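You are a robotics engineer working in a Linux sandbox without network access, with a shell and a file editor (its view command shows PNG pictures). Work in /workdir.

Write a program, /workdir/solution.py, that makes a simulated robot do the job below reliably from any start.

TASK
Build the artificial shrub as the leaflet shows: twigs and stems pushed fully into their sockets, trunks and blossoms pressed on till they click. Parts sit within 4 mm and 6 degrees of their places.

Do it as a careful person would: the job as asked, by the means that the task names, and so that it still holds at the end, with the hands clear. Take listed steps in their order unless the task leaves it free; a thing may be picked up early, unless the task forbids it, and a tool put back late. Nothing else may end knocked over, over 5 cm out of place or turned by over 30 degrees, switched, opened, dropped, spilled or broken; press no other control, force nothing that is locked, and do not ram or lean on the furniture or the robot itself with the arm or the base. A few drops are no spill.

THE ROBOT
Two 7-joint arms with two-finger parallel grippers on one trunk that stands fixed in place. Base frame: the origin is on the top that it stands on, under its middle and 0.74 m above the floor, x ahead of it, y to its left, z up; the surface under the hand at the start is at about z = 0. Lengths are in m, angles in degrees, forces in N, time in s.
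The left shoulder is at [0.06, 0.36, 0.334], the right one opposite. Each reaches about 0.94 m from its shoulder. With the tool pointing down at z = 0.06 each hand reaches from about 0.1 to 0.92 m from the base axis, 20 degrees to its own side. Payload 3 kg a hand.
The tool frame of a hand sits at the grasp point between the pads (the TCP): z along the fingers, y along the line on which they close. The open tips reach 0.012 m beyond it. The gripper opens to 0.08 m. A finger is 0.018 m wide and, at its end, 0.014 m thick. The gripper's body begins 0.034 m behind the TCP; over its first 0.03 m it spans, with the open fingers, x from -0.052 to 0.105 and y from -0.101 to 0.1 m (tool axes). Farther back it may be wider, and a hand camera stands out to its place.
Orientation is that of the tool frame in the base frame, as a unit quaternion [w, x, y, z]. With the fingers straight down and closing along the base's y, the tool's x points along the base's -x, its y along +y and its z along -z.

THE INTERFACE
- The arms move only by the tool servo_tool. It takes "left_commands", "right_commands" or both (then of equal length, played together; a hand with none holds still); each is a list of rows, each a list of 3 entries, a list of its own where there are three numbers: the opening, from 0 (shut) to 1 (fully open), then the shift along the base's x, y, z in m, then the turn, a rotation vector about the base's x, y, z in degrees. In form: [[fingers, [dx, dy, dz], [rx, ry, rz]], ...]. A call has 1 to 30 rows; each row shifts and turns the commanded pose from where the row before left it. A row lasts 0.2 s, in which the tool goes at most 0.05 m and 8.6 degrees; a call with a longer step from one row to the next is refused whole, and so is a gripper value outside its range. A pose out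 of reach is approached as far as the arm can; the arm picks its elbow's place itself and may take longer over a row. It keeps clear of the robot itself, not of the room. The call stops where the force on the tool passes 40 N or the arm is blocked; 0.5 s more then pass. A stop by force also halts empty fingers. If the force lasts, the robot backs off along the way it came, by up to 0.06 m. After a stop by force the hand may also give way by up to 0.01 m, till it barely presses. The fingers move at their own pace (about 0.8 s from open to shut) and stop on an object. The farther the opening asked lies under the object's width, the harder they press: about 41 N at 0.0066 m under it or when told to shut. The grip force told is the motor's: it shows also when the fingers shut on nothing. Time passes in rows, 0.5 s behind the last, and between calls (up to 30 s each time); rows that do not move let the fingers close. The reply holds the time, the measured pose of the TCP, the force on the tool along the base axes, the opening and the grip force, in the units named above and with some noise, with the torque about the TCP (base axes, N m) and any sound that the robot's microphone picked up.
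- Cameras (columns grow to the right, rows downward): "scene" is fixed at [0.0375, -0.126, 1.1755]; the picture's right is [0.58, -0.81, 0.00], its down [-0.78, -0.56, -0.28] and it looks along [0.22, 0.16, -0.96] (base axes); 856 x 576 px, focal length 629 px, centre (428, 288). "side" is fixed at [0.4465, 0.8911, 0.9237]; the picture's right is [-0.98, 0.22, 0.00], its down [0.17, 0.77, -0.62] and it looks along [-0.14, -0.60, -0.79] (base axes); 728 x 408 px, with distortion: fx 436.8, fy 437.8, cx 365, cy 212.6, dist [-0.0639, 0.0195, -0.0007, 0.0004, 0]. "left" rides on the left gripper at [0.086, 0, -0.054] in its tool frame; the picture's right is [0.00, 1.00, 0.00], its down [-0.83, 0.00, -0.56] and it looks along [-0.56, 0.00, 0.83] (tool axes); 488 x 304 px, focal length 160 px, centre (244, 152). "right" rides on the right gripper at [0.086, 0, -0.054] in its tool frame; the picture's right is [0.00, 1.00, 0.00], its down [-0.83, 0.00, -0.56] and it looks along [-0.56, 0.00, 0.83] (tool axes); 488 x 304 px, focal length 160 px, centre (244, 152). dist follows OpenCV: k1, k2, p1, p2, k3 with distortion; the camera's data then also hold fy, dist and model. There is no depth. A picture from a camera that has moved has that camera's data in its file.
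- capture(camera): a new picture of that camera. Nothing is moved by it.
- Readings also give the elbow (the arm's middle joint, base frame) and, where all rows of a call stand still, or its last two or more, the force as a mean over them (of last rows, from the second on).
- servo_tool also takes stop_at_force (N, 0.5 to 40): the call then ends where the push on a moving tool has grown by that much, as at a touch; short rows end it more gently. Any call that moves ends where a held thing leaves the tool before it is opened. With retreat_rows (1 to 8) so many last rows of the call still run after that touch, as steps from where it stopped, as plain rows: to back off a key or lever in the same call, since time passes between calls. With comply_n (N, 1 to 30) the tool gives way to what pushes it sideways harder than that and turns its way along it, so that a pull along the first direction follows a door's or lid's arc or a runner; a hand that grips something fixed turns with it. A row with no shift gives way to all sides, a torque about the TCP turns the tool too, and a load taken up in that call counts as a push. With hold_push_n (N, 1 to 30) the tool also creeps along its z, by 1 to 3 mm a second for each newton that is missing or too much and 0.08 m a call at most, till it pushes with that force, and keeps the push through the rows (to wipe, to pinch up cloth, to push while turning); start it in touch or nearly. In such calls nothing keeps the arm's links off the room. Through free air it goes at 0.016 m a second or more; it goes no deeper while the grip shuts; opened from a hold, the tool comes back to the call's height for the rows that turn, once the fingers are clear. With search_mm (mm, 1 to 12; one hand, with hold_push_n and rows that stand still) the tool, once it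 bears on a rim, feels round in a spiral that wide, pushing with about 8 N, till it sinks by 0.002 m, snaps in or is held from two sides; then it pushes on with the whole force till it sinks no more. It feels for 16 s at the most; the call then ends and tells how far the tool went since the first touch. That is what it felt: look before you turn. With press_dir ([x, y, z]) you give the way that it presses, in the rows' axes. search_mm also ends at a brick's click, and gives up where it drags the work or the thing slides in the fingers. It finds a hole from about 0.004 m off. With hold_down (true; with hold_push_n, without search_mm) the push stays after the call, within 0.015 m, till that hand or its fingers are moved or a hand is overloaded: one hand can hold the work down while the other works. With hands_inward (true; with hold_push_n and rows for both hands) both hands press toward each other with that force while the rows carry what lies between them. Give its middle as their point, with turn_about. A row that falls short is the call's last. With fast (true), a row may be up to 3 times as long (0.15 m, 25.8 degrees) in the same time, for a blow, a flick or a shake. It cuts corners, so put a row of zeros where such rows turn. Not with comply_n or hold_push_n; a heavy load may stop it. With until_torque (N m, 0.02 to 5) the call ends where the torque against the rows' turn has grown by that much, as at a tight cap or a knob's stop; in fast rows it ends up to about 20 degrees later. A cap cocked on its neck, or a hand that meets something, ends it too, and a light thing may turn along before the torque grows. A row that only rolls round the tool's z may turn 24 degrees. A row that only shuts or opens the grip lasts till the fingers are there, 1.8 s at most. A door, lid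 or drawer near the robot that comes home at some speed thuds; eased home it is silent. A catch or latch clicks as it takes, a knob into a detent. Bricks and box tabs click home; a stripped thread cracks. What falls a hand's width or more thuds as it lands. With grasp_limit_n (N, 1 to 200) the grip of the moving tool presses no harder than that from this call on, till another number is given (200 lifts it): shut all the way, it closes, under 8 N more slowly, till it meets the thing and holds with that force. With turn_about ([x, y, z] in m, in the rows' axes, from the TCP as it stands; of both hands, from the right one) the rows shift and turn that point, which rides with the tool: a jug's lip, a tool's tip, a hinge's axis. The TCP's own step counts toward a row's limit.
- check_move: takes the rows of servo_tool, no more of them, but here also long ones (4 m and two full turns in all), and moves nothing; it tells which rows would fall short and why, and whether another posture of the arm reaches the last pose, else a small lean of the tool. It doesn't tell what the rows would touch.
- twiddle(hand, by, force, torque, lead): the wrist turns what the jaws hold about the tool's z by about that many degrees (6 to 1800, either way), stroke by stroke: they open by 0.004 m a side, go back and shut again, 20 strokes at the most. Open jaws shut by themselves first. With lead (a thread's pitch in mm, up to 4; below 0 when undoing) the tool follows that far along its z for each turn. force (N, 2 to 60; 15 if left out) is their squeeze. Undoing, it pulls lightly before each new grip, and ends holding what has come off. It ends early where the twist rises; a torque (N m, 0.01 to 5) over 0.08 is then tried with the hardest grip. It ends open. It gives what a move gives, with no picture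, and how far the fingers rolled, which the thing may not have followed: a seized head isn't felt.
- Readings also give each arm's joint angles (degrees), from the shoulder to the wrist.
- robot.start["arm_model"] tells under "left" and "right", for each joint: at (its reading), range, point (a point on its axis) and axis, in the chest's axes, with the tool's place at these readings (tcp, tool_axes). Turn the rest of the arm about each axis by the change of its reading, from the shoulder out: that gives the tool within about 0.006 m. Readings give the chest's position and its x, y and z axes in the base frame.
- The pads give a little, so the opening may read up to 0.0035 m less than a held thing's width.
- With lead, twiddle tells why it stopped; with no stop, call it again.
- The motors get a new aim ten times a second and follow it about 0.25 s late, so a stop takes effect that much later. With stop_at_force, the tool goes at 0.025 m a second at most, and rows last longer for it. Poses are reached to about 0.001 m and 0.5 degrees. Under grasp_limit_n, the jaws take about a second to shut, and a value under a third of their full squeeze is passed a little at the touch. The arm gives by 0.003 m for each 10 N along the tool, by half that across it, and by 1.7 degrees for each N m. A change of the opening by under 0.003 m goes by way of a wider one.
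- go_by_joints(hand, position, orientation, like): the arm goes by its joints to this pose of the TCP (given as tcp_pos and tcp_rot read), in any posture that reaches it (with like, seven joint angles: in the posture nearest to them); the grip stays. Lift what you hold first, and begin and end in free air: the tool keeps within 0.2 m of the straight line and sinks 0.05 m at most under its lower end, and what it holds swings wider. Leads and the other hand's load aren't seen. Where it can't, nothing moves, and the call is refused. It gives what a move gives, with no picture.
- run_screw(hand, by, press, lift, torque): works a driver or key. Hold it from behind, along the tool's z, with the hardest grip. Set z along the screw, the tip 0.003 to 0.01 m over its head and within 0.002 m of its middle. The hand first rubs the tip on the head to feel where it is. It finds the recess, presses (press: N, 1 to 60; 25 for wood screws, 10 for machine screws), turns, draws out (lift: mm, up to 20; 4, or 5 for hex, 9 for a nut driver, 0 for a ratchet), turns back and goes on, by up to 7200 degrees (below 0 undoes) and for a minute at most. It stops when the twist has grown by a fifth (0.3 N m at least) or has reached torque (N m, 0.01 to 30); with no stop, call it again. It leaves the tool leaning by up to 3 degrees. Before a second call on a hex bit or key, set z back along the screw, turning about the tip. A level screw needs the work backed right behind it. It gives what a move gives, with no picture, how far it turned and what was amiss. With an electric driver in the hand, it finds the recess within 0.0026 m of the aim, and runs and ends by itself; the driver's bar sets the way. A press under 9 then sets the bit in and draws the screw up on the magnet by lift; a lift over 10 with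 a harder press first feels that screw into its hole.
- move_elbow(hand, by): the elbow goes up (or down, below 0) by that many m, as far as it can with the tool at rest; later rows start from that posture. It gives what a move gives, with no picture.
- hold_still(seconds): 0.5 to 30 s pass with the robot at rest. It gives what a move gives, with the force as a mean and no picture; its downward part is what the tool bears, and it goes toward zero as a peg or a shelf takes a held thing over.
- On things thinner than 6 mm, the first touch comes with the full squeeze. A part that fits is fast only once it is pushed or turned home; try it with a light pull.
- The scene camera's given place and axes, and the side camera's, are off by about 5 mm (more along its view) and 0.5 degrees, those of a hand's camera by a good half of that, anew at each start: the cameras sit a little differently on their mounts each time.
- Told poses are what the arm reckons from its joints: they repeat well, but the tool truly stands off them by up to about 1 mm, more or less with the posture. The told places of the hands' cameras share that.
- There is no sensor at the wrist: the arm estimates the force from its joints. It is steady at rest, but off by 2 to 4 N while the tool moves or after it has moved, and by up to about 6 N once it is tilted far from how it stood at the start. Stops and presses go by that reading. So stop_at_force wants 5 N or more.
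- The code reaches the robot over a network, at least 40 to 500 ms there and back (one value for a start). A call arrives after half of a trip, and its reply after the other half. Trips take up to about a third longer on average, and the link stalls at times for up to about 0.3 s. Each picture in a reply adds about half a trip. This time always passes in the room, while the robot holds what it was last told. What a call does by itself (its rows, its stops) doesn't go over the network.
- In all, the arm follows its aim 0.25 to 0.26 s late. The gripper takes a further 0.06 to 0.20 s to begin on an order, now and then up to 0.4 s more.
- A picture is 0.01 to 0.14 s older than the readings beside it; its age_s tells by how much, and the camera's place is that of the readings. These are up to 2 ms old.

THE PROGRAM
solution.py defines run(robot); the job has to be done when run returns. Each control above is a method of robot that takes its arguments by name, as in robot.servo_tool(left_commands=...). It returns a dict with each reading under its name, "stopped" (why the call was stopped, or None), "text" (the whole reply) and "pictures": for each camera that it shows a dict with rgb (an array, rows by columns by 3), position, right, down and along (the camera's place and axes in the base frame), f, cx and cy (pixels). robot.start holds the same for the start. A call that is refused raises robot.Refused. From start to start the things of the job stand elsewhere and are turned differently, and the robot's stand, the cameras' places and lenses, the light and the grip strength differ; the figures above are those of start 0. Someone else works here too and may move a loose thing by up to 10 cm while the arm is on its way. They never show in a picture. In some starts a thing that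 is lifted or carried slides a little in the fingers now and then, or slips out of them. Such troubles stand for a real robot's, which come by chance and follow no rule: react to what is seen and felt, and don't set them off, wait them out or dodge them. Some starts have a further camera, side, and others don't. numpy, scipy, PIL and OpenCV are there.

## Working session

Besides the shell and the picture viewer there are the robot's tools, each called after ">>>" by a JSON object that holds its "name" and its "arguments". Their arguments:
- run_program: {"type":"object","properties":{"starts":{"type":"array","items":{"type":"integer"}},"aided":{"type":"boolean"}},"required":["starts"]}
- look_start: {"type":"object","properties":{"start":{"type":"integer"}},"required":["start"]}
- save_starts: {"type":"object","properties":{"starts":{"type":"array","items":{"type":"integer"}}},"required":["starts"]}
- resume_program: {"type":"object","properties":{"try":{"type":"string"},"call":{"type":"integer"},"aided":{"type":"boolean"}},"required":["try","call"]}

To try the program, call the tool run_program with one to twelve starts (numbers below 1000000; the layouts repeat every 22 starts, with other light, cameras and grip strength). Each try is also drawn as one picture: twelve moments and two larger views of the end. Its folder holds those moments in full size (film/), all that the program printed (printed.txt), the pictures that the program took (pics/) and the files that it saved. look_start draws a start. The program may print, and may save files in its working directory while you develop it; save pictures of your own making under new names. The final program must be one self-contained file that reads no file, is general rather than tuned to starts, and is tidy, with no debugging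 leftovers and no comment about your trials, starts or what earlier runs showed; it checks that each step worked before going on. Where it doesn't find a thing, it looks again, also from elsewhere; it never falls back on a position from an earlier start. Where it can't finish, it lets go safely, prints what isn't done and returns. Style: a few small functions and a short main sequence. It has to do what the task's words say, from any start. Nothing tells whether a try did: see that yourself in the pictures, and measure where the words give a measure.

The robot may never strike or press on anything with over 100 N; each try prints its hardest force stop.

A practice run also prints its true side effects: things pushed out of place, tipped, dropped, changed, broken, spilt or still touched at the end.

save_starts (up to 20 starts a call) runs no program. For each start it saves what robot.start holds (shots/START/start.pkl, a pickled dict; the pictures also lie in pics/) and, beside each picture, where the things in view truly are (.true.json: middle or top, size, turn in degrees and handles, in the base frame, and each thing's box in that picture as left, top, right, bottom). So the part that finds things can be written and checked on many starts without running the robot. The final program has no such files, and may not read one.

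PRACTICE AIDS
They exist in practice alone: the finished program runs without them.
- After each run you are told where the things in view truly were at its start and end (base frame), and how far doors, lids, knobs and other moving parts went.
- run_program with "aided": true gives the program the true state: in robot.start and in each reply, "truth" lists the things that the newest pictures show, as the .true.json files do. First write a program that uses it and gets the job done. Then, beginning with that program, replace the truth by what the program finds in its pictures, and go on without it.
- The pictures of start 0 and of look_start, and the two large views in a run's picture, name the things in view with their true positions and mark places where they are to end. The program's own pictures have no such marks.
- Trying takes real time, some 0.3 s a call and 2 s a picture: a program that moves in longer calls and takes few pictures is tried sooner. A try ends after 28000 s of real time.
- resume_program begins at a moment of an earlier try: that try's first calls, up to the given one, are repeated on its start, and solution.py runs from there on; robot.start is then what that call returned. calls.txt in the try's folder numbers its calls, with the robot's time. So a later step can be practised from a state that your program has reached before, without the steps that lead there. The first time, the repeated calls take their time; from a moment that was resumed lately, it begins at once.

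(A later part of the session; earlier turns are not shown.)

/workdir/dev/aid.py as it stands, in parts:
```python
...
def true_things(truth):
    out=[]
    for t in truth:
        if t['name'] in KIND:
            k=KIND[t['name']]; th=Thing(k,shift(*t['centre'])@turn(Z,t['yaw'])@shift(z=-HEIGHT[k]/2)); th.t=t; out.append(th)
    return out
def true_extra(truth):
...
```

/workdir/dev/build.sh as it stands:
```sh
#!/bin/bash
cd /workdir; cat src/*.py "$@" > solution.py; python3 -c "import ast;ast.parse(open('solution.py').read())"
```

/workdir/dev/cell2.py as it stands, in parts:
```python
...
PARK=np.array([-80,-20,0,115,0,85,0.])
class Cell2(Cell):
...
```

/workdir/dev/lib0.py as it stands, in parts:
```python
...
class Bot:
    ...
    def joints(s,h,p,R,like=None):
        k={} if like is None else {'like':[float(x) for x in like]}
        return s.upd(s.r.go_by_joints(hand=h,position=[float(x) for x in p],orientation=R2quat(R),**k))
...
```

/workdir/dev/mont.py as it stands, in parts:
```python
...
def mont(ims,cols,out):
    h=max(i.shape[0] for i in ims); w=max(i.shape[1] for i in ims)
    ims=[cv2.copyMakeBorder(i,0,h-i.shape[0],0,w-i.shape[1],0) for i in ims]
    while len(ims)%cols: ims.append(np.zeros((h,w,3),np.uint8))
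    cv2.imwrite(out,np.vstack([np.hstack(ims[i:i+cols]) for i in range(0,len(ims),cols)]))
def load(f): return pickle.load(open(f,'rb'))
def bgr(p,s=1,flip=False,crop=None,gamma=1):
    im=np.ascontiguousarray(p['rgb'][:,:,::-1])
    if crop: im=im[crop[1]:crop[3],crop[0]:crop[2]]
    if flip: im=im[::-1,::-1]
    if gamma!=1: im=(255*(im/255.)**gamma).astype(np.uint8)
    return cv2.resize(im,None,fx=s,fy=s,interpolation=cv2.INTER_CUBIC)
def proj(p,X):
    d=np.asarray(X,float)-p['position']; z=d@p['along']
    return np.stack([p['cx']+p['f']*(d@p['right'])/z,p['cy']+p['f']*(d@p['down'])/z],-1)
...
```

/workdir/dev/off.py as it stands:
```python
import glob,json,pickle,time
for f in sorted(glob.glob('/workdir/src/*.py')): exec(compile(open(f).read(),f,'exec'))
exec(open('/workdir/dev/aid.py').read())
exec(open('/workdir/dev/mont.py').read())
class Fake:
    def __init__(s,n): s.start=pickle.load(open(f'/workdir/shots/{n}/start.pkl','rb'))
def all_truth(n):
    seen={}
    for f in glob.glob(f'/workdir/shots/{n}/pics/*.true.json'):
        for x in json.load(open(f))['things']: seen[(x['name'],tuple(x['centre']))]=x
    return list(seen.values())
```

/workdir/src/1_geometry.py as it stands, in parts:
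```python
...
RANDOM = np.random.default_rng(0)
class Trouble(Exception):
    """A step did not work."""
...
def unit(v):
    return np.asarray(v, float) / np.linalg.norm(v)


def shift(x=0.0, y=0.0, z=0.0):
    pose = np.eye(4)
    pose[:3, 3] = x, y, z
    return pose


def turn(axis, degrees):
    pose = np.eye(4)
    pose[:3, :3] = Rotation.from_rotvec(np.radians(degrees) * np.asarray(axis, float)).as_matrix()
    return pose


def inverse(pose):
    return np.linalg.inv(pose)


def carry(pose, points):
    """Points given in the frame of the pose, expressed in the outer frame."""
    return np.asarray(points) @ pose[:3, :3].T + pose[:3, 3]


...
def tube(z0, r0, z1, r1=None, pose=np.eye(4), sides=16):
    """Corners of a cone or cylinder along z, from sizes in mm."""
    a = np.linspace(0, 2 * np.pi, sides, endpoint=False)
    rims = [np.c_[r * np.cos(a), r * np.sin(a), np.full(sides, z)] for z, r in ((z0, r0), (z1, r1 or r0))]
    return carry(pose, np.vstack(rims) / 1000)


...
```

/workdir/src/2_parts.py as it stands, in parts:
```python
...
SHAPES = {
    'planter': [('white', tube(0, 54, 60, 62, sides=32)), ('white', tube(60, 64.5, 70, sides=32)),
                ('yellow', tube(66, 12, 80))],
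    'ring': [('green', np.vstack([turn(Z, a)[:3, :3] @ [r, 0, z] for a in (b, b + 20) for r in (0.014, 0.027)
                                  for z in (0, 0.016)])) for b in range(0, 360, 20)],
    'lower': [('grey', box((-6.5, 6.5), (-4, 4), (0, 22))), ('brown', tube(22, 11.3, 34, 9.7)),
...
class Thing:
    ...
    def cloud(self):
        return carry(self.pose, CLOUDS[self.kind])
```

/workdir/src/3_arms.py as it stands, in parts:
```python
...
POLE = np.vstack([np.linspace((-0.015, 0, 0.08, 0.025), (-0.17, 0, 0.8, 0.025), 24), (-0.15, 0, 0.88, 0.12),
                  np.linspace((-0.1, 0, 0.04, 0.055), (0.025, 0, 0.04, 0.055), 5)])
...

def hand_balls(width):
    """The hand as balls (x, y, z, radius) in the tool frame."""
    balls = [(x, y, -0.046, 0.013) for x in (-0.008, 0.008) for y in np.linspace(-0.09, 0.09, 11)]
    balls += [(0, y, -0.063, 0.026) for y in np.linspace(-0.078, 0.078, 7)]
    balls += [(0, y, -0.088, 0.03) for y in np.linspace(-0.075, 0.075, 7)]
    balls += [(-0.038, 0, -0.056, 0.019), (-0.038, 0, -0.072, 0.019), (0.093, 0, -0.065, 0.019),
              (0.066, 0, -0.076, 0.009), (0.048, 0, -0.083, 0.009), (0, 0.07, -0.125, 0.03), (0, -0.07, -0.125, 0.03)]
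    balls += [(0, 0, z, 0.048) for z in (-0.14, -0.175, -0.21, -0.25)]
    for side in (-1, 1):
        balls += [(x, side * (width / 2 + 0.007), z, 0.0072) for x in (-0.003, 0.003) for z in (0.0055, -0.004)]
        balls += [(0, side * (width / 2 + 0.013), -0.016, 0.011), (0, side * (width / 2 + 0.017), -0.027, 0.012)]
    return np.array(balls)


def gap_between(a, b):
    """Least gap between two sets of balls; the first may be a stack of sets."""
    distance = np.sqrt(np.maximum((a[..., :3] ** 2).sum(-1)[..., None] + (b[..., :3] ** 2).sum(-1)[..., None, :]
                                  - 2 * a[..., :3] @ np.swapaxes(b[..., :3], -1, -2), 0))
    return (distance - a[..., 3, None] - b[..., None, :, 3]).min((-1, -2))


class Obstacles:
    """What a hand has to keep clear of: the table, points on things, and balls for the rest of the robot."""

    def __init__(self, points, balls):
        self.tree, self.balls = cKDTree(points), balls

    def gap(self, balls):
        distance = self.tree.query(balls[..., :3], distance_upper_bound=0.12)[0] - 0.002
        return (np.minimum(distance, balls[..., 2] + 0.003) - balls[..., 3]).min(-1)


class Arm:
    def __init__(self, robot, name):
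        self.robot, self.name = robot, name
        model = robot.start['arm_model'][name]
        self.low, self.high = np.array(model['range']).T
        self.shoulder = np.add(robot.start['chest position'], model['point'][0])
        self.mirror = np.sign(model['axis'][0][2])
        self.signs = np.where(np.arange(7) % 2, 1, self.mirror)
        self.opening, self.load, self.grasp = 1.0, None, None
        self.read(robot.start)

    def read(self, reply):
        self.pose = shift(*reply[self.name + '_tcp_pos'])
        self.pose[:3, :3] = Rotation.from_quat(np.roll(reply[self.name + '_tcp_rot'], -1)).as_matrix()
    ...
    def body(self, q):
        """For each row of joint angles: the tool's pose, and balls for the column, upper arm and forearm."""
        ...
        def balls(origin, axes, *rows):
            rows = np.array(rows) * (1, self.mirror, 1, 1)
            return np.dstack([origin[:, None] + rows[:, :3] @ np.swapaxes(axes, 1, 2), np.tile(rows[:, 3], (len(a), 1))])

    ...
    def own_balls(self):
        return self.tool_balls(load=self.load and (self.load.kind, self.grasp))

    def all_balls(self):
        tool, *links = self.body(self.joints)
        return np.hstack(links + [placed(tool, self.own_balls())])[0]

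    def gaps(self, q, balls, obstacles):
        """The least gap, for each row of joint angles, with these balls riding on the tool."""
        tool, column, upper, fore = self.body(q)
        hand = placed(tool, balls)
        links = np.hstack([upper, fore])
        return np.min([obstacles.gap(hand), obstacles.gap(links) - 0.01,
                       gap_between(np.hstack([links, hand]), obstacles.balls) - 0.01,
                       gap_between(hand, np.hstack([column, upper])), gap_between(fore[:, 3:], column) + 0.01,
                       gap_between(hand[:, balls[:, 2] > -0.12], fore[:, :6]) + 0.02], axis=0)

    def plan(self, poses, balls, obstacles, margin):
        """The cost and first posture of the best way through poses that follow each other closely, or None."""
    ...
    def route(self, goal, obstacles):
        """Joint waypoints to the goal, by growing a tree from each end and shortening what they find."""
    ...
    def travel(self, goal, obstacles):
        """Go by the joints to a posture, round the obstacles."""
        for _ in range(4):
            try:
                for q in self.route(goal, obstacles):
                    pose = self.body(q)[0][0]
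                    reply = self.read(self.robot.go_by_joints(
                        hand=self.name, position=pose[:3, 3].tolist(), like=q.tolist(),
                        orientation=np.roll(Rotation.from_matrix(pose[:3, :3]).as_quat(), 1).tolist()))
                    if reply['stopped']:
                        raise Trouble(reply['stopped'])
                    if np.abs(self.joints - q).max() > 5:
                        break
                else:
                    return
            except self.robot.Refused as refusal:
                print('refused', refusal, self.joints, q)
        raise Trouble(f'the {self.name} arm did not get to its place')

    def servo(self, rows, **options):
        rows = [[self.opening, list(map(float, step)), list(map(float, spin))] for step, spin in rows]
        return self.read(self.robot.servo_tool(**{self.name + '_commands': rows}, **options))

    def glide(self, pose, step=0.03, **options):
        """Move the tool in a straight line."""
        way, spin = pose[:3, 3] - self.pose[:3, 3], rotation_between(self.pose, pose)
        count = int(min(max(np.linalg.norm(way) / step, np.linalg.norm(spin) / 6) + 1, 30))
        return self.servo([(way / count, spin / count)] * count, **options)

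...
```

```bash
cd /workdir
ls runs/005_start0/*.pkl runs/008_start15/*.pkl | xargs -n1 basename | tr '\n' ' '; cat dev/e5.py; python3 - <<'E'
exec(open('dev/mont.py').read())
p=load('runs/005_start0/up_0.pkl') if 0 else None
import glob
f=sorted(glob.glob('runs/005_start0/*.pkl'))[0]; p=load(f); print({k:(v if k not in('rgb','truth') else '') for k,v in p.items()})
for n in range(22):
    s=load(f'shots/{n}/start.pkl')['pictures']; print(n,[(k,s[k]['rgb'].shape[:2],round(s[k]['f'],1),s[k]['cx'],s[k]['cy'],'dist' in s[k]) for k in('left','right')])
E
```

```text
blos_10_60.pkl stem_-34_-180.pkl stem_10_-120.pkl stem_10_-180.pkl stem_10_-60.pkl stem_10_0.pkl stem_10_120.pkl stem_55_-180.pkl twig_-34_-180.pkl twig_-34_-60.pkl twig_-34_60.pkl twig_10_-120.pkl twig_10_-180.pkl twig_10_-60.pkl twig_10_0.pkl twig_10_120.pkl twig_10_60.pkl twig_55_-150.pkl twig_55_-30.pkl twig_55_-60.pkl twig_55_30.pkl lowabove.pkl lowheld.pkl ringabove.pkl ringheld.pkl ringon.pkl def run(robot):
    b=Bot(robot); pot=np.array([0.32,-0.15,0])
    go(b,'left',[0.4,0.3,0.4],toolR(0,0))
    h='right'; c=np.array(tw(b,'ring',(0,0))['centre'])
    R=toolR(0,0); grab(b,h,[c[0],c[1],0.015],R,0.9,15); rel(b,h,'ring','ring','ringheld')
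    b.move(h,pot+[0,0,0.3]); b.move(h,pot+[0,0,0.11]); b.snap(h,'ringabove'); b.move(h,pot+[0,0,0.075],v=0.005,stop_at_force=6); rel(b,h,'ring','ring down')
    push(b,h,8); rel(b,h,'ring','ring down')
    b.fingers(h,0.9); b.move(h,pot+[0,0,0.2]); show(b,'ring',pot); b.snap(h,'ringon')
    t=tw(b,'lower',(0,0)); c=np.array(t['centre']); R=toolR(wrap(t['yaw']+90,180),0)
    grab(b,h,[c[0],c[1],0.095],R,0.6,40); rel(b,h,'lower','low','lowheld')
    R=toolR(0,0); b.move(h,pot+[0,0,0.3],R); b.move(h,pot+[0,0,0.08+0.095+0.004],R); b.snap(h,'lowabove')
    b.move(h,pot+[0,0,0.15],R,v=0.003,stop_at_force=6); rel(b,h,'lower','low down')
    for F in (5,10,15,20,28): push(b,h,F,5); rel(b,h,'lower','low down')
    b.fingers(h,0.6); b.move(h,pot+[0,0,0.3]); show(b,'lower',pot); show(b,'weighted',pot)
    go(b,h,[0.35,-0.5,0.42],toolR(0,0))
{'position': array([ 0.2283, -0.0838,  0.0919]), 'right': array([-0.8649,  0.5019,  0.001 ]), 'down': array([0.3601, 0.6193, 0.6977]), 'along': array([ 0.3496,  0.6037, -0.7164]), 'f': 160.5, 'cx': 244.0, 'cy': 152.0, 'age_s': 0.045, 'rgb': '', 'state': {'stopped': None, 'clock': 169.0, 'left_tcp_pos': [0.2752, -0.0019, 0.0543], 'left_tcp_rot': [0.076, -0.497, 0.863, 0.045], 'left_contact_force': [-0.1, -0.5, 0.3], 'left_wrist_torque': [0.01, -0.01, 0.05], 'left_grip_width': 0.0799, 'left_gripper_force': 0.0, 'left_joint angles': [-9.5, 40.4, 63.6, 141.7, -69.5, 49.0, -189.5], 'left_elbow': [0.302, 0.325, 0.5511], 'right_tcp_pos': [0.3501, -0.5497, 0.45], 'right_tcp_rot': [0.0, 0.0, 1.0, 0.0], 'right_contact_force': [1.3, 0.3, -0.9], 'right_wrist_torque': [-0.03, -0.01, -0.14], 'right_grip_width': 0.0799, 'right_gripper_force': 0.0, 'right_joint angles': [-6.0, -41.8, -19.9, 136.8, -13.2, 83.4, -19.5], 'right_elbow': [-0.095, -0.3719, 0.6211], 'chest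 position': [0.0, -0.0001, 0.3341], 'chest axes': [[1.0, 0.0, 0.0], [0.0, 1.0, 0.0], [0.0, 0.0, 1.0]], 'truth': [{'name': 'green moss ring', 'centre': [0.166, -0.014, 0.008], 'size': [0.054, 0.054, 0.016], 'yaw': -78.0, 'tilt': 0, 'foot_top_z': [0.0, 0.016]}, {'name': 'leafy twig', 'centre': [0.276, 0.627, 0.076], 'size': [0.075, 0.077, 0.152], 'yaw': 117.0, 'tilt': 0, 'foot_top_z': [0.0, 0.152]}, {'name': 'leafy twig', 'centre': [0.508, 0.479, 0.076], 'size': [0.075, 0.077, 0.152], 'yaw': -49.0, 'tilt': 0, 'foot_top_z': [0.0, 0.152]}, {'name': 'leafy twig', 'centre': [0.174, 0.223, 0.076], 'size': [0.075, 0.077, 0.152], 'yaw': -148.0, 'tilt': 0, 'foot_top_z': [0.0, 0.152]}, {'name': 'leafy twig', 'centre': [0.522, 0.302, 0.076], 'size': [0.075, 0.077, 0.152], 'yaw': -122.0, 'tilt': 0, 'foot_top_z': [0.0, 0.152]}, {'name': 'flower stem', 'centre': [0.459, 0.13, 0.045], 'size': [0.07, 0.068, 0.089], 'yaw': -5.0, 'tilt': 0, 'foot_top_z': [0.0, 0.089]}, {'name': 'flower stem', 'centre': [0.43, -0.064, 0.045], 'size': [0.07, 0.068, 0.089], 'yaw': -137.0, 'tilt': 0, 'foot_top_z': [0.0, 0.089]}, {'name': 'flower stem', 'centre': [0.182, -0.15, 0.045], 'size': [0.07, 0.068, 0.089], 'yaw': -169.0, 'tilt': 0, 'foot_top_z': [0.0, 0.089]}, {'name': 'long lower trunk', 'centre': [0.18, 0.461, 0.053], 'size': [0.077, 0.072, 0.106], 'yaw': -130.0, 'tilt': 0, 'foot_top_z': [0.0, 0.106]}, {'name': 'short upper trunk', 'centre': [0.155, 0.08, 0.04], 'size': [0.069, 0.021, 0.08], 'yaw': 21.0, 'tilt': 0, 'foot_top_z': [0.0, 0.08]}, {'name': 'pink camellia blossom', 'centre': [0.275, -0.002, 0.015], 'size': [0.046, 0.046, 0.029], 'yaw': -133.0, 'tilt': 0, 'foot_top_z': [0.0, 0.029]}, {'name': 'pink camellia blossom', 'centre': [0.299, -0.199, 0.015], 'size': [0.046, 0.046, 0.029], 'yaw': 135.0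, 'tilt': 0, 'foot_top_z': [0.0, 0.029]}, {'name': 'pink camellia blossom', 'centre': [0.046, -0.23, 0.015], 'size': [0.046, 0.046, 0.029], 'yaw': 132.0, 'tilt': 0, 'foot_top_z': [0.0, 0.029]}, {'name': 'stem block', 'centre': [0.382, -0.095, 0.013], 'size': [0.23, 0.05, 0.026], 'yaw': -93.0, 'tilt': 0, 'foot_top_z': [0.0, 0.026]}, {'name': 'weighted white planter', 'centre': [0.32, 0.15, 0.04], 'size': [0.129, 0.129, 0.08], 'yaw': -90.0, 'tilt': 0, 'foot_top_z': [0.0, 0.08]}, {'name': 'leaflet', 'centre': [0.615, -0.193, 0.133], 'size': [0.42, 0.193, 0.265], 'yaw': -88.0, 'tilt': 0, 'foot_top_z': [0.0, 0.265]}], "right joints allow a turn about the tool's z of": [220.0, -240.0], 'left_mean force': [-0.23, -0.62, 0.48], 'right_mean force': [1.25, 0.38, -1.03]}}
0 [('left', (304, 488), 160.5, 244.0, 152.0, False), ('right', (304, 488), 160.5, 244.0, 152.0, False)]
1 [('left', (304, 488), 160.5, 244.0, 152.0, False), ('right', (304, 488), 160.5, 244.0, 152.0, False)]
2 [('left', (304, 488), 160.5, 244.0, 152.0, False), ('right', (304, 488), 160.5, 244.0, 152.0, False)]
3 [('left', (304, 488), 160.5, 244.0, 152.0, False), ('right', (304, 488), 160.5, 244.0, 152.0, False)]
4 [('left', (304, 488), 160.5, 244.0, 152.0, False), ('right', (304, 488), 160.5, 244.0, 152.0, False)]
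5 [('left', (304, 488), 160.5, 244.0, 152.0, False), ('right', (304, 488), 160.5, 244.0, 152.0, False)]
6 [('left', (304, 488), 160.5, 244.0, 152.0, False), ('right', (304, 488), 160.5, 244.0, 152.0, False)]
7 [('left', (304, 488), 160.5, 244.0, 152.0, False), ('right', (304, 488), 160.5, 244.0, 152.0, False)]
8 [('left', (304, 488), 160.5, 244.0, 152.0, False), ('right', (304, 488), 160.5, 244.0, 152.0, False)]
9 [('left', (304, 488), 160.5, 244.0, 152.0, False), ('right', (304, 488), 160.5, 244.0, 152.0, False)]
10 [('left', (304, 488), 160.5, 244.0, 152.0, False), ('right', (304, 488), 160.5, 244.0, 152.0, False)]
11 [('left', (304, 488), 160.5, 244.0, 152.0, False), ('right', (304, 488), 160.5, 244.0, 152.0, False)]
12 [('left', (304, 488), 160.5, 244.0, 152.0, False), ('right', (304, 488), 160.5, 244.0, 152.0, False)]
13 [('left', (304, 488), 160.5, 244.0, 152.0, False), ('right', (304, 488), 160.5, 244.0, 152.0, False)]
14 [('left', (304, 488), 160.5, 244.0, 152.0, False), ('right', (304, 488), 160.5, 244.0, 152.0, False)]
15 [('left', (304, 488), 160.5, 244.0, 152.0, False), ('right', (304, 488), 160.5, 244.0, 152.0, False)]
16 [('left', (304, 488), 160.5, 244.0, 152.0, False), ('right', (304, 488), 160.5, 244.0, 152.0, False)]
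17 [('left', (304, 488), 160.5, 244.0, 152.0, False), ('right', (304, 488), 160.5, 244.0, 152.0, False)]
18 [('left', (304, 488), 160.5, 244.0, 152.0, False), ('right', (304, 488), 160.5, 244.0, 152.0, False)]
19 [('left', (304, 488), 160.5, 244.0, 152.0, False), ('right', (304, 488), 160.5, 244.0, 152.0, False)]
20 [('left', (304, 488), 160.5, 244.0, 152.0, False), ('right', (304, 488), 160.5, 244.0, 152.0, False)]
21 [('left', (304, 488), 160.5, 244.0, 152.0, False), ('right', (304, 488), 160.5, 244.0, 152.0, False)]
```

```bash
cd /workdir && python3 - <<'E'
s=open('src/3_arms.py').read()
s=s.replace('''    def __init__(self, points, balls):
        self.tree, self.balls = cKDTree(points), balls
''','''    def __init__(self, points, balls, floor=0.0):
        self.tree, self.balls, self.floor = cKDTree(points), balls, floor
''').replace("np.minimum(distance, balls[..., 2] + 0.003)","np.minimum(distance, balls[..., 2] - self.floor + 0.003)")
s=s.replace("obstacles.gap(links) - 0.01,","obstacles.gap(fore) - 0.01,")
s=s.replace('''                       gap_between(np.hstack([links, hand]), obstacles.balls) - 0.01,
                       gap_between(hand, np.hstack([column, upper])), gap_between(fore[:, 3:], column) + 0.01,''',
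'''                       gap_between(np.hstack([upper, fore, hand]), obstacles.balls) - 0.012,
                       gap_between(hand, np.hstack([column, upper])) - 0.03, gap_between(fore[:, 3:], column) - 0.02,''')
s=s.replace("        links = np.hstack([upper, fore])\n","")
s=s.replace('''        self.read(robot.start)

''','''        self.read(robot.start)
        self.mount = inverse(self.pose) @ camera_pose(robot.start['pictures'][name])

''',1)
s=s.replace('''def hand_balls(width):''','''def camera_pose(picture):
    pose = shift(*picture['position'])
    pose[:3, :3] = Rotation.from_matrix(np.transpose([picture[k] for k in ('right', 'down', 'along')])).as_matrix()
    return pose


def hand_balls(width):''')
open('src/3_arms.py','w').write(s)
E
cat > dev/data1.py <<'E'
PARK=np.array([-80,-20,0,115,0,85,0.])
def aimed(eye,target,roll):
    along=unit(target-eye); right=unit(np.cross(along,Z+0.001*X))
    pose=shift(*eye); pose[:3,:3]=np.c_[right,np.cross(along,right),along]
    return pose@turn(Z,roll)
def run(robot):
    arms=[Arm(robot,'left'),Arm(robot,'right')]; shots=[]; seen={}
    def snap(arm,tag):
        rep=robot.capture(camera=arm.name); p=rep['pictures'][arm.name]
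        for t in rep['truth']: seen[(t['name'],tuple(t['centre']))]=t
        shots.append(dict(p,tag=tag,arm=arm.name,truth=rep['truth'],joints={a.name:a.joints for a in arms},tool={a.name:a.pose for a in arms},width={a.name:a.width for a in arms}))
    def obstacles(arm,floor=0):
        other=arms[arm is arms[0]]
        tr=[t for t in seen.values() if t['centre'][0]<.7]
        pts=[t.cloud() if t.t['tilt']==0 else carry(shift(*t.t['centre']),np.mgrid[-.05:.051:.01,-.05:.051:.01,-.02:.041:.01].reshape(3,-1).T) for t in true_things(tr)]+true_extra(tr)+[np.array([[5,5,5.]])]
        return Obstacles(np.vstack(pts),np.vstack([POLE,other.all_balls()+[0,0,0,.02]]),floor)
    def visit(arm,cams,ob,margin):
        best=[]
        for cam in cams:
            p=arm.plan([cam@inverse(arm.mount)],arm.own_balls(),ob,margin)
            if p: best.append(p)
        if not best: return False
        try: arm.travel(min(best,key=lambda b:b[0])[1],ob)
        except Trouble as e: print(e); return False
        return True
    try:
        t0=time.time()
        arms[1].travel(PARK,obstacles(arms[1],.27))
        for arm in arms:
            s=np.sign(arm.shoulder[1])
            for x,y in ((.55,.1),(.36,.1),(.17,.1),(.36,.36),(.55,.36),(.55,.62),(.36,.62),(.17,.62))[::int(s)]:
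                eye=np.array([x,s*y,.41]); tg=np.array([x+(.33-x)*.4,s*(y+(.33-y)*.3),0])
                if visit(arm,[aimed(eye,tg,r) for r in range(0,360,45)],obstacles(arm,.27),.005): snap(arm,'survey')
                else: print('no survey view',arm.name,x,y)
            arm.travel(PARK,obstacles(arm,.27))
        print('survey',time.time()-t0)
        things=true_things([t for t in seen.values() if t['centre'][0]<.7]); pot=[t for t in things if t.kind=='planter'][0]
        for arm in arms:
            c=pot.pose[:3,3]+[0,0,.07]
            for az,el,d,off in ((0,88,.15,0),(100,55,.19,15),(200,50,.17,0),(300,55,.21,15),(20,45,.26,0)):
                eye=c+d*(turn(Z,az)@turn(Y,-el))[:3,0]
                if visit(arm,[aimed(eye,c,r)@turn(X,-off) for r in range(0,360,45)],obstacles(arm),.02): snap(arm,'pot')
                else: print('no pot view',arm.name,az)
            s=np.sign(arm.shoulder[1])
            for th in sorted(things,key=lambda t:s*t.pose[1,3]):
                if th is pot or th.pose[1,3]*s<=0: continue
                c=np.array(th.t['centre']); n=0; d={'twig':.17,'lower':.14,'upper':.13,'stem':.13}.get(th.kind,.12); used=[]
                for az in RANDOM.permutation(np.arange(0,360,30)):
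                    if any(abs((az-u+180)%360-180)<55 for u in used): continue
                    for el in ((15,30,45) if len(used)==0 else (40,55)):
                        eye=c+d*(turn(Z,az)@turn(Y,-el))[:3,0]
                        if visit(arm,[aimed(eye,c,r)@turn(X,-14) for r in range(0,360,45)],obstacles(arm),.015): snap(arm,th.kind); shots[-1]['target']=th.t; used.append(az); break
                    if len(used)>=(2 if th.kind in('twig','stem','blossom','ring') else 4): break
            arm.travel(PARK,obstacles(arm))
        print('all',time.time()-t0,len(shots))
    finally:
        pickle.dump(dict(shots=shots,truth=list(seen.values()),start={k:v for k,v in robot.start.items()}),open('data.pkl','wb'))
E
dev/build.sh dev/aid.py dev/data1.py; python3 - <<'E'
exec(open('dev/off.py').read())
print([min(Fake(n).start[h+'_tcp_pos'][2] for h in('left','right')) for n in range(22)])
E
```

```text
[0.3157, 0.3234, 0.2763, 0.2732, 0.2958, 0.2975, 0.3125, 0.3295, 0.2901, 0.315, 0.322, 0.3032, 0.2794, 0.3167, 0.3071, 0.3002, 0.3453, 0.3062, 0.3043, 0.2787, 0.3322, 0.3015]
```

>>> {"name": "run_program", "arguments": {"starts": [0], "aided": true}}

```text
start 0: the program ran to its end; ended at 374 s after 212 calls; force stops 0; side effects: none; picture: runs/020_start0/film.png
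truly, at the start (base frame, m): green moss ring middle [0.166, -0.014, 0.008], turned -78.0 degrees; leafy twig middle [0.276, 0.627, 0.076], turned 117.0 degrees; leafy twig middle [0.508, 0.479, 0.076], turned -49.0 degrees; leafy twig middle [0.174, 0.223, 0.076], turned -148.0 degrees; leafy twig middle [0.522, 0.302, 0.076], turned -122.0 degrees; flower stem middle [0.459, 0.13, 0.045], turned -5.0 degrees; flower stem middle [0.43, -0.064, 0.045], turned -137.0 degrees; flower stem middle [0.182, -0.15, 0.045], turned -169.0 degrees; long lower trunk middle [0.18, 0.461, 0.053], turned -130.0 degrees; short upper trunk middle [0.155, 0.08, 0.04], turned 21.0 degrees; pink camellia blossom middle [0.275, -0.002, 0.015], turned -133.0 degrees; pink camellia blossom middle [0.299, -0.199, 0.015], turned 135.0 degrees; pink camellia blossom middle [0.046, -0.23, 0.015], turned 132.0 degrees; leaflet middle [0.615, -0.193, 0.133], turned -88.0 degrees; stem block middle [0.382, -0.095, 0.013], turned -93.0 degrees; twig block middle [0.37, 0.42, 0.013], turned -90.0 degrees
truly, at the end (base frame, m): green moss ring middle [0.086, 0.012, 0.008], turned -82.0 degrees; leafy twig middle [0.276, 0.627, 0.076], turned 117.0 degrees; leafy twig middle [0.508, 0.479, 0.076], turned -49.0 degrees; leafy twig middle [0.174, 0.223, 0.076], turned -148.0 degrees; leafy twig middle [0.522, 0.302, 0.076], turned -122.0 degrees; flower stem middle [0.459, 0.13, 0.045], turned -5.0 degrees; flower stem middle [0.43, -0.064, 0.045], turned -137.0 degrees; flower stem middle [0.182, -0.15, 0.045], turned -169.0 degrees; long lower trunk middle [0.18, 0.461, 0.053], turned -130.0 degrees; short upper trunk middle [0.155, 0.08, 0.04], turned 21.0 degrees; pink camellia blossom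 middle [0.275, -0.002, 0.015], turned -133.0 degrees; pink camellia blossom middle [0.299, -0.199, 0.015], turned 135.0 degrees; pink camellia blossom middle [0.046, -0.23, 0.015], turned 132.0 degrees
the right arm did not get to its place
no survey view right 0.36 0.62
survey 30.983724355697632
the left arm did not get to its place
no pot view left 200
no free way for the left arm
the left arm did not get to its place
the left arm did not get to its place
the left arm did not get to its place
the left arm did not get to its place
no free way for the right arm
no free way for the right arm
no free way for the right arm
the right arm did not get to its place
all 246.0620300769806 53
```

```bash
cd /workdir && python3 - <<'E'
exec(open('dev/off.py').read())
D=load('runs/020_start0/data.pkl'); S=D['shots']
mont([bgr(p,0.8) for p in S if p['tag'] in('survey','pot')],4,'tmp/a.png')
mont([bgr(p,0.8) for p in S if p['tag'] not in('survey','pot')],4,'tmp/b.png')
E
```

```text
(no output)
```

View /workdir/tmp/a.png

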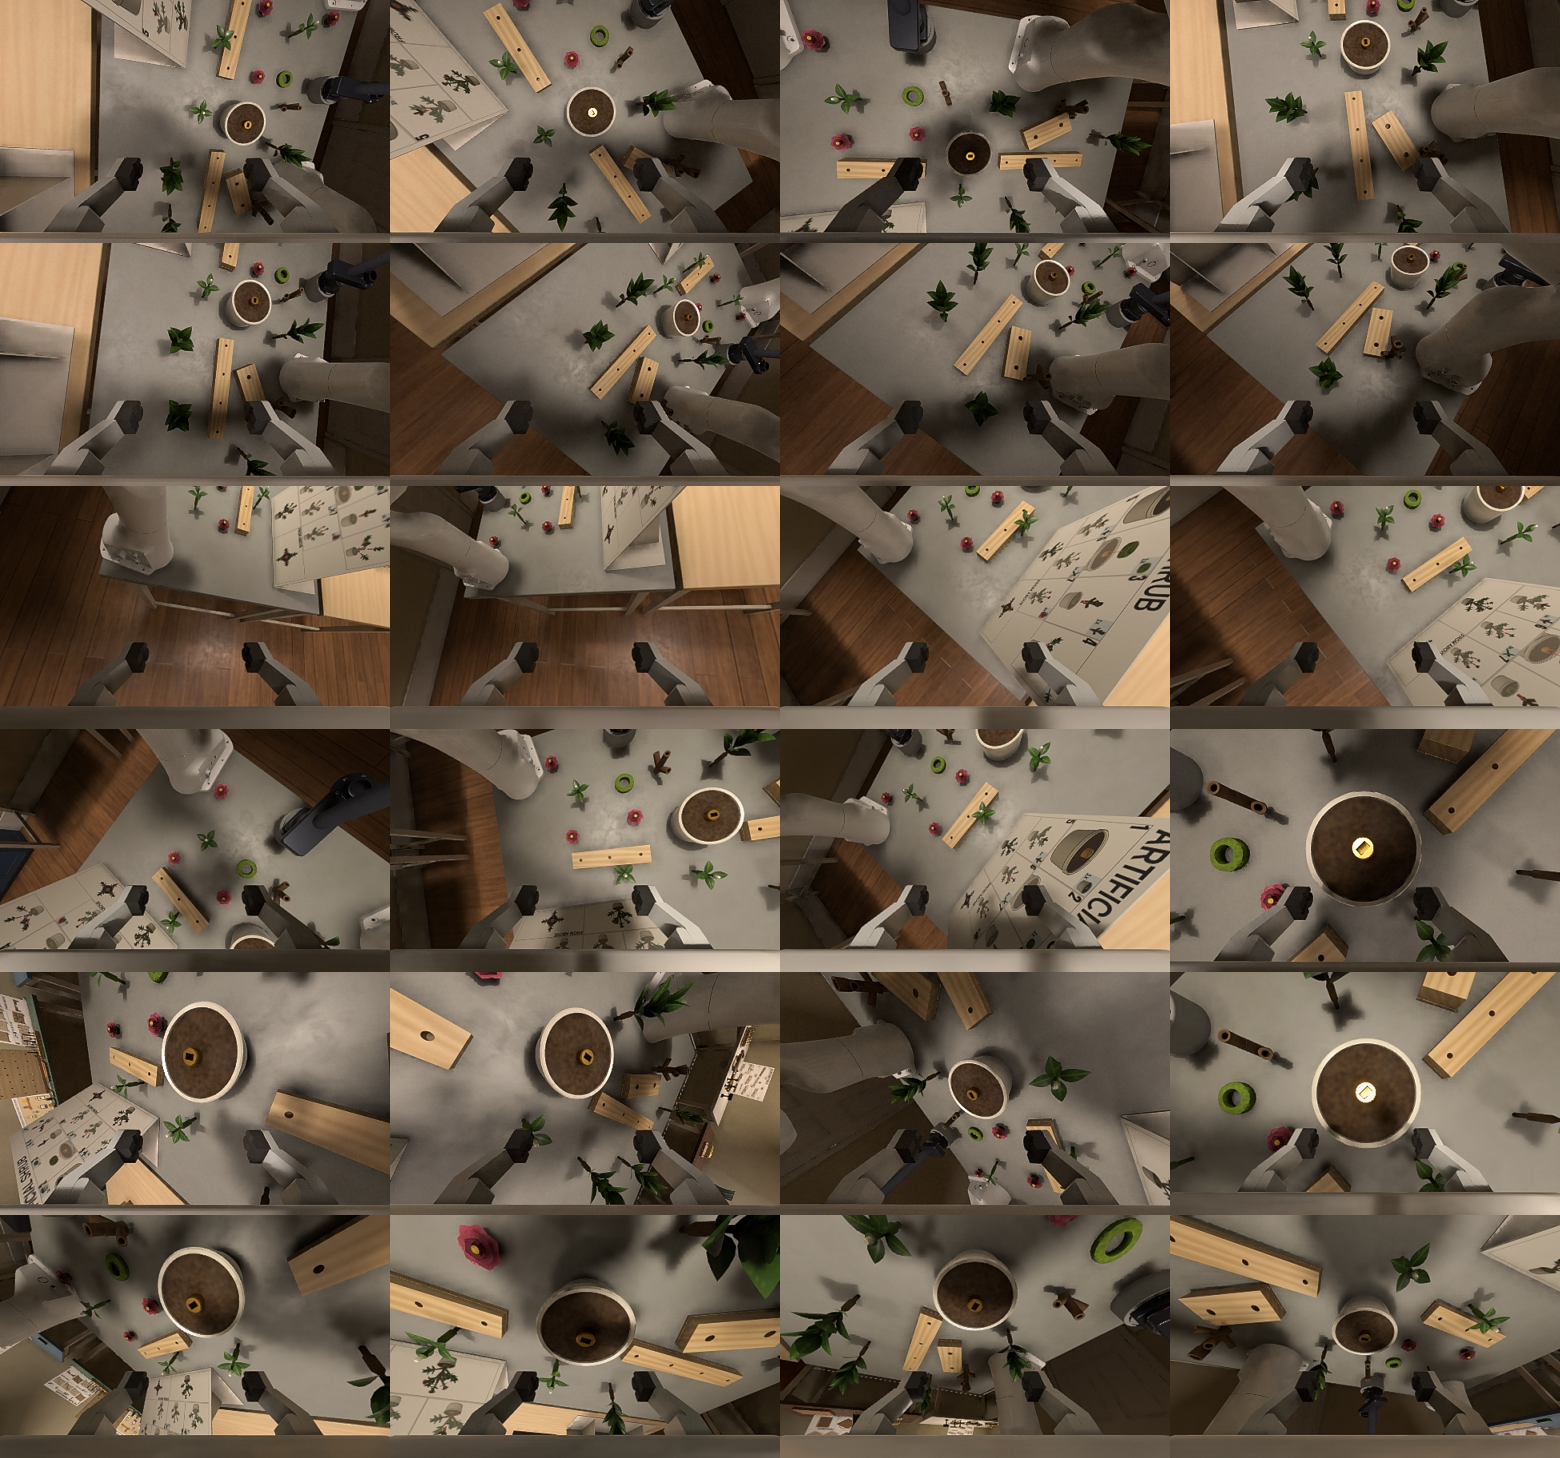

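View /workdir/tmp/b.png

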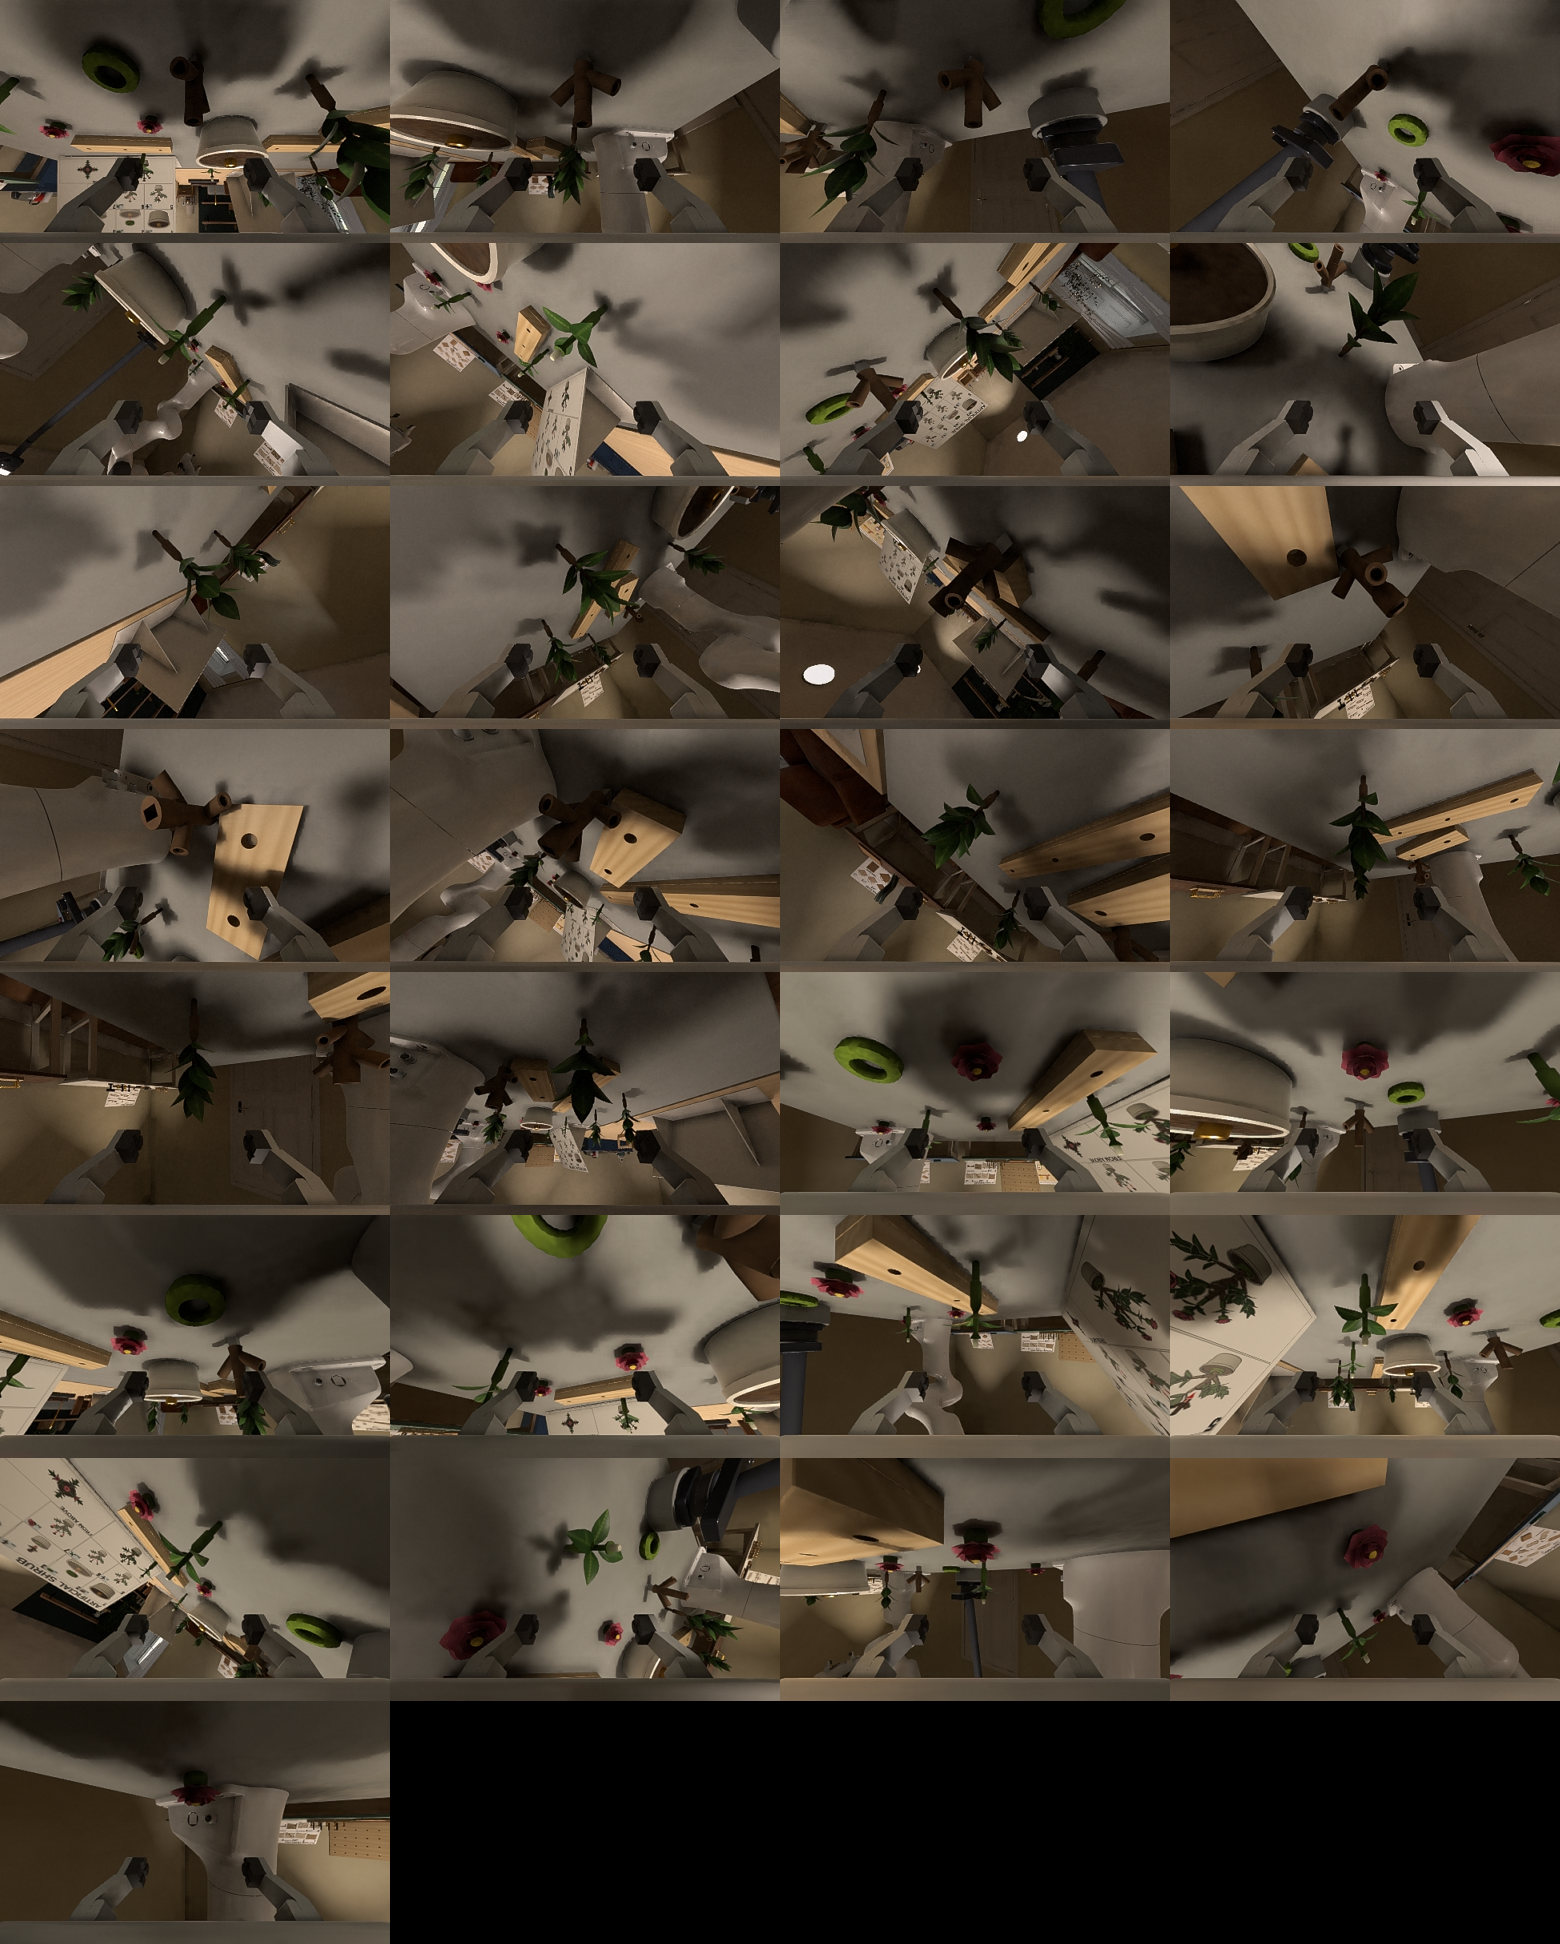

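```bash
cd /workdir
cat > dev/col.py <<'E'
exec(open('/workdir/dev/off.py').read())
def hullmask(p,pts,shape):
    z=(pts-p['position'])@p['along']
    m=np.zeros(shape,np.uint8)
    if z.min()>.02: cv2.fillConvexPoly(m,cv2.convexHull(((proj(p,pts)-.5)*8).astype(np.int32)),1,shift=3)
    return m
def stats(f):
    D=load(f); out={}
    for p in D['shots']:
        if p['tag']!='survey' and 0: continue
        im=p['rgb'].astype(np.float32)+6; L=np.log(im); sh=im.shape[:2]
        g=np.mgrid[.15:.5:.01,-.4:.5:.01].reshape(2,-1).T; g=np.c_[g,0*g[:,0]]; g=g[(g-p['position'])@p['along']>.05]; uv=proj(p,g).astype(int); uv=uv[(uv>=0).all(1)&(uv[:,0]<488)&(uv[:,1]<190)]
        if len(uv)<100: continue
        F=np.dstack([L[...,0]-L[...,1],L[...,2]-L[...,1],L.mean(2)]); t=F[uv[:,1],uv[:,0]]; t0=np.median(t,0)
        out.setdefault('t0 '+p['arm']+(p['tag']=='survey')*' s',[]).append(t0[None]); out.setdefault('table',[]).append((t-t0)[::5])
        for th in true_things(p['truth']):
            if th.t['tilt']: continue
            ms={}
            for c,pts in SHAPES[th.kind]+([('soil',tube(66,50,66.1))] if th.kind=='planter' else []): ms[c]=ms.get(c,0)|hullmask(p,carry(th.pose,pts),sh)
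            for c,m in ms.items():
                for c2 in ms:
                    if c2!=c and not(c in('pink','yellow','soil') and c2 in('green','white') or (c,c2) in(('yellow','pink'),('yellow','soil'))): m=m&~ms[c2]&1
                m=cv2.erode(m,np.ones((3,3),np.uint8)); m[190:]=0
                if m.sum(): out.setdefault(th.kind+' '+c,[]).append(F[m>0]-t0)
    for k,v in sorted(out.items()):
        v=np.vstack(v); q=np.percentile(v,[10,50,90],axis=0).T; print('%-16s %6d'%(k,len(v)),'  '.join(' '.join('%5.2f'%x for x in r) for r in q))
stats('/workdir/runs/020_start0/data.pkl')
E
python3 dev/col.py
```

```text
blossom green      2618 -0.24 -0.13  0.07  -0.75 -0.55 -0.03  -2.23 -1.83 -0.75
blossom pink      22420  0.26  0.73  1.04   0.02  0.19  0.28  -1.96 -0.96 -0.14
blossom yellow     1206  0.08  0.23  0.75  -0.94 -0.39  0.15  -1.61 -0.48  0.27
lower brown       21144  0.07  0.26  0.40  -0.46 -0.23  0.03  -1.92 -1.31 -0.20
lower grey          747 -0.06  0.02  0.23  -0.26 -0.01  0.08  -1.81 -0.68 -0.04
planter soil      55707  0.18  0.23  0.29  -0.34 -0.24 -0.17  -1.46 -0.79 -0.35
planter white     95569 -0.02  0.03  0.21  -0.23 -0.04  0.02  -0.84 -0.13  0.52
planter yellow     5881 -0.05  0.26  0.57  -1.16 -0.51  0.06  -1.92 -0.78  0.62
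ring green        31235 -0.23 -0.19 -0.02  -1.23 -0.90 -0.02  -1.97 -0.92  0.03
stem green        26793 -0.36 -0.22 -0.02  -0.87 -0.56 -0.00  -1.58 -0.82  0.05
stem white          581 -0.02 -0.00  0.08  -0.22 -0.04  0.03  -0.84  0.07  0.43
t0 left              21  0.09  0.11  0.15  -0.26 -0.18 -0.13   3.92  4.33  4.78
t0 left s             8  0.09  0.09  0.09  -0.13 -0.12 -0.11   4.74  4.80  4.85
t0 right             16  0.08  0.09  0.10  -0.18 -0.15 -0.14   4.48  4.63  4.86
t0 right s            7  0.08  0.08  0.08  -0.14 -0.13 -0.13   4.77  4.89  4.94
table             15132 -0.03  0.00  0.18  -0.27  0.00  0.05  -0.86 -0.00  0.36
twig brown         6818 -0.00  0.26  0.33  -0.45 -0.31  0.02  -1.82 -1.38 -0.09
twig green        45325 -0.42 -0.25 -0.00  -0.88 -0.47  0.03  -2.26 -1.33  0.07
upper brown       24900  0.09  0.27  0.35  -0.44 -0.31 -0.05  -1.81 -1.11 -0.35
upper grey          879 -0.03  0.02  0.26  -0.32 -0.02  0.06  -1.47 -0.72 -0.35
```

```bash
cd /workdir && python3 - <<'E'
s=open('src/3_arms.py').read()
old=s[s.index("        for _ in range(4):\n            try:"):s.index("    def servo(")]
new='''        for _ in range(5):
            try:
                way = self.route(goal, obstacles)
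                for q in way:
                    pose = self.body(q)[0][0]
                    before = self.joints
                    reply = self.read(self.robot.go_by_joints(
                        hand=self.name, position=pose[:3, 3].tolist(), like=q.tolist(),
                        orientation=np.roll(Rotation.from_matrix(pose[:3, :3]).as_quat(), 1).tolist()))
                    if np.abs(self.joints - q).max() > 5: print('off', self.name, before, q.round(), self.joints.round(), (self.pose - pose)[:3, 3].round(4), self.gaps(q, self.own_balls(), obstacles).round(3))
                    if reply['stopped']:
                        raise Trouble(reply['stopped'])
                    if q is way[-1]:
                        return
                    if np.abs(self.joints - q).max() > 5:
                        break
            except self.robot.Refused as refusal:
                print('refused', refusal, self.joints, q)
        raise Trouble(f'the {self.name} arm did not get to its place')

'''
open('src/3_arms.py','w').write(s.replace(old,new))
s=open('dev/data1.py').read()
s=s.replace("d={'twig':.17,'lower':.14,'upper':.13,'stem':.13}.get(th.kind,.12)","d={'twig':.21,'lower':.18,'upper':.17,'stem':.17}.get(th.kind,.16)").replace("((15,30,45) if len(used)==0 else (40,55))","(40,55)").replace("else 4)","else 3)")
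s=s.replace("((.55,.1),(.36,.1),(.17,.1),(.36,.36),(.55,.36),(.55,.62),(.36,.62),(.17,.62))","((.55,.1),(.36,.1),(.17,.1),(.36,.34),(.55,.34),(.55,.58),(.36,.58),(.17,.62))")
s=s.replace("        arms[1].travel(PARK","        for a in arms: a.glide(shift(z=.36-a.pose[2,3])@a.pose)\n        arms[1].travel(PARK")
open('dev/data1.py','w').write(s)
E
dev/build.sh dev/aid.py dev/data1.py
```

```text
(no output)
```

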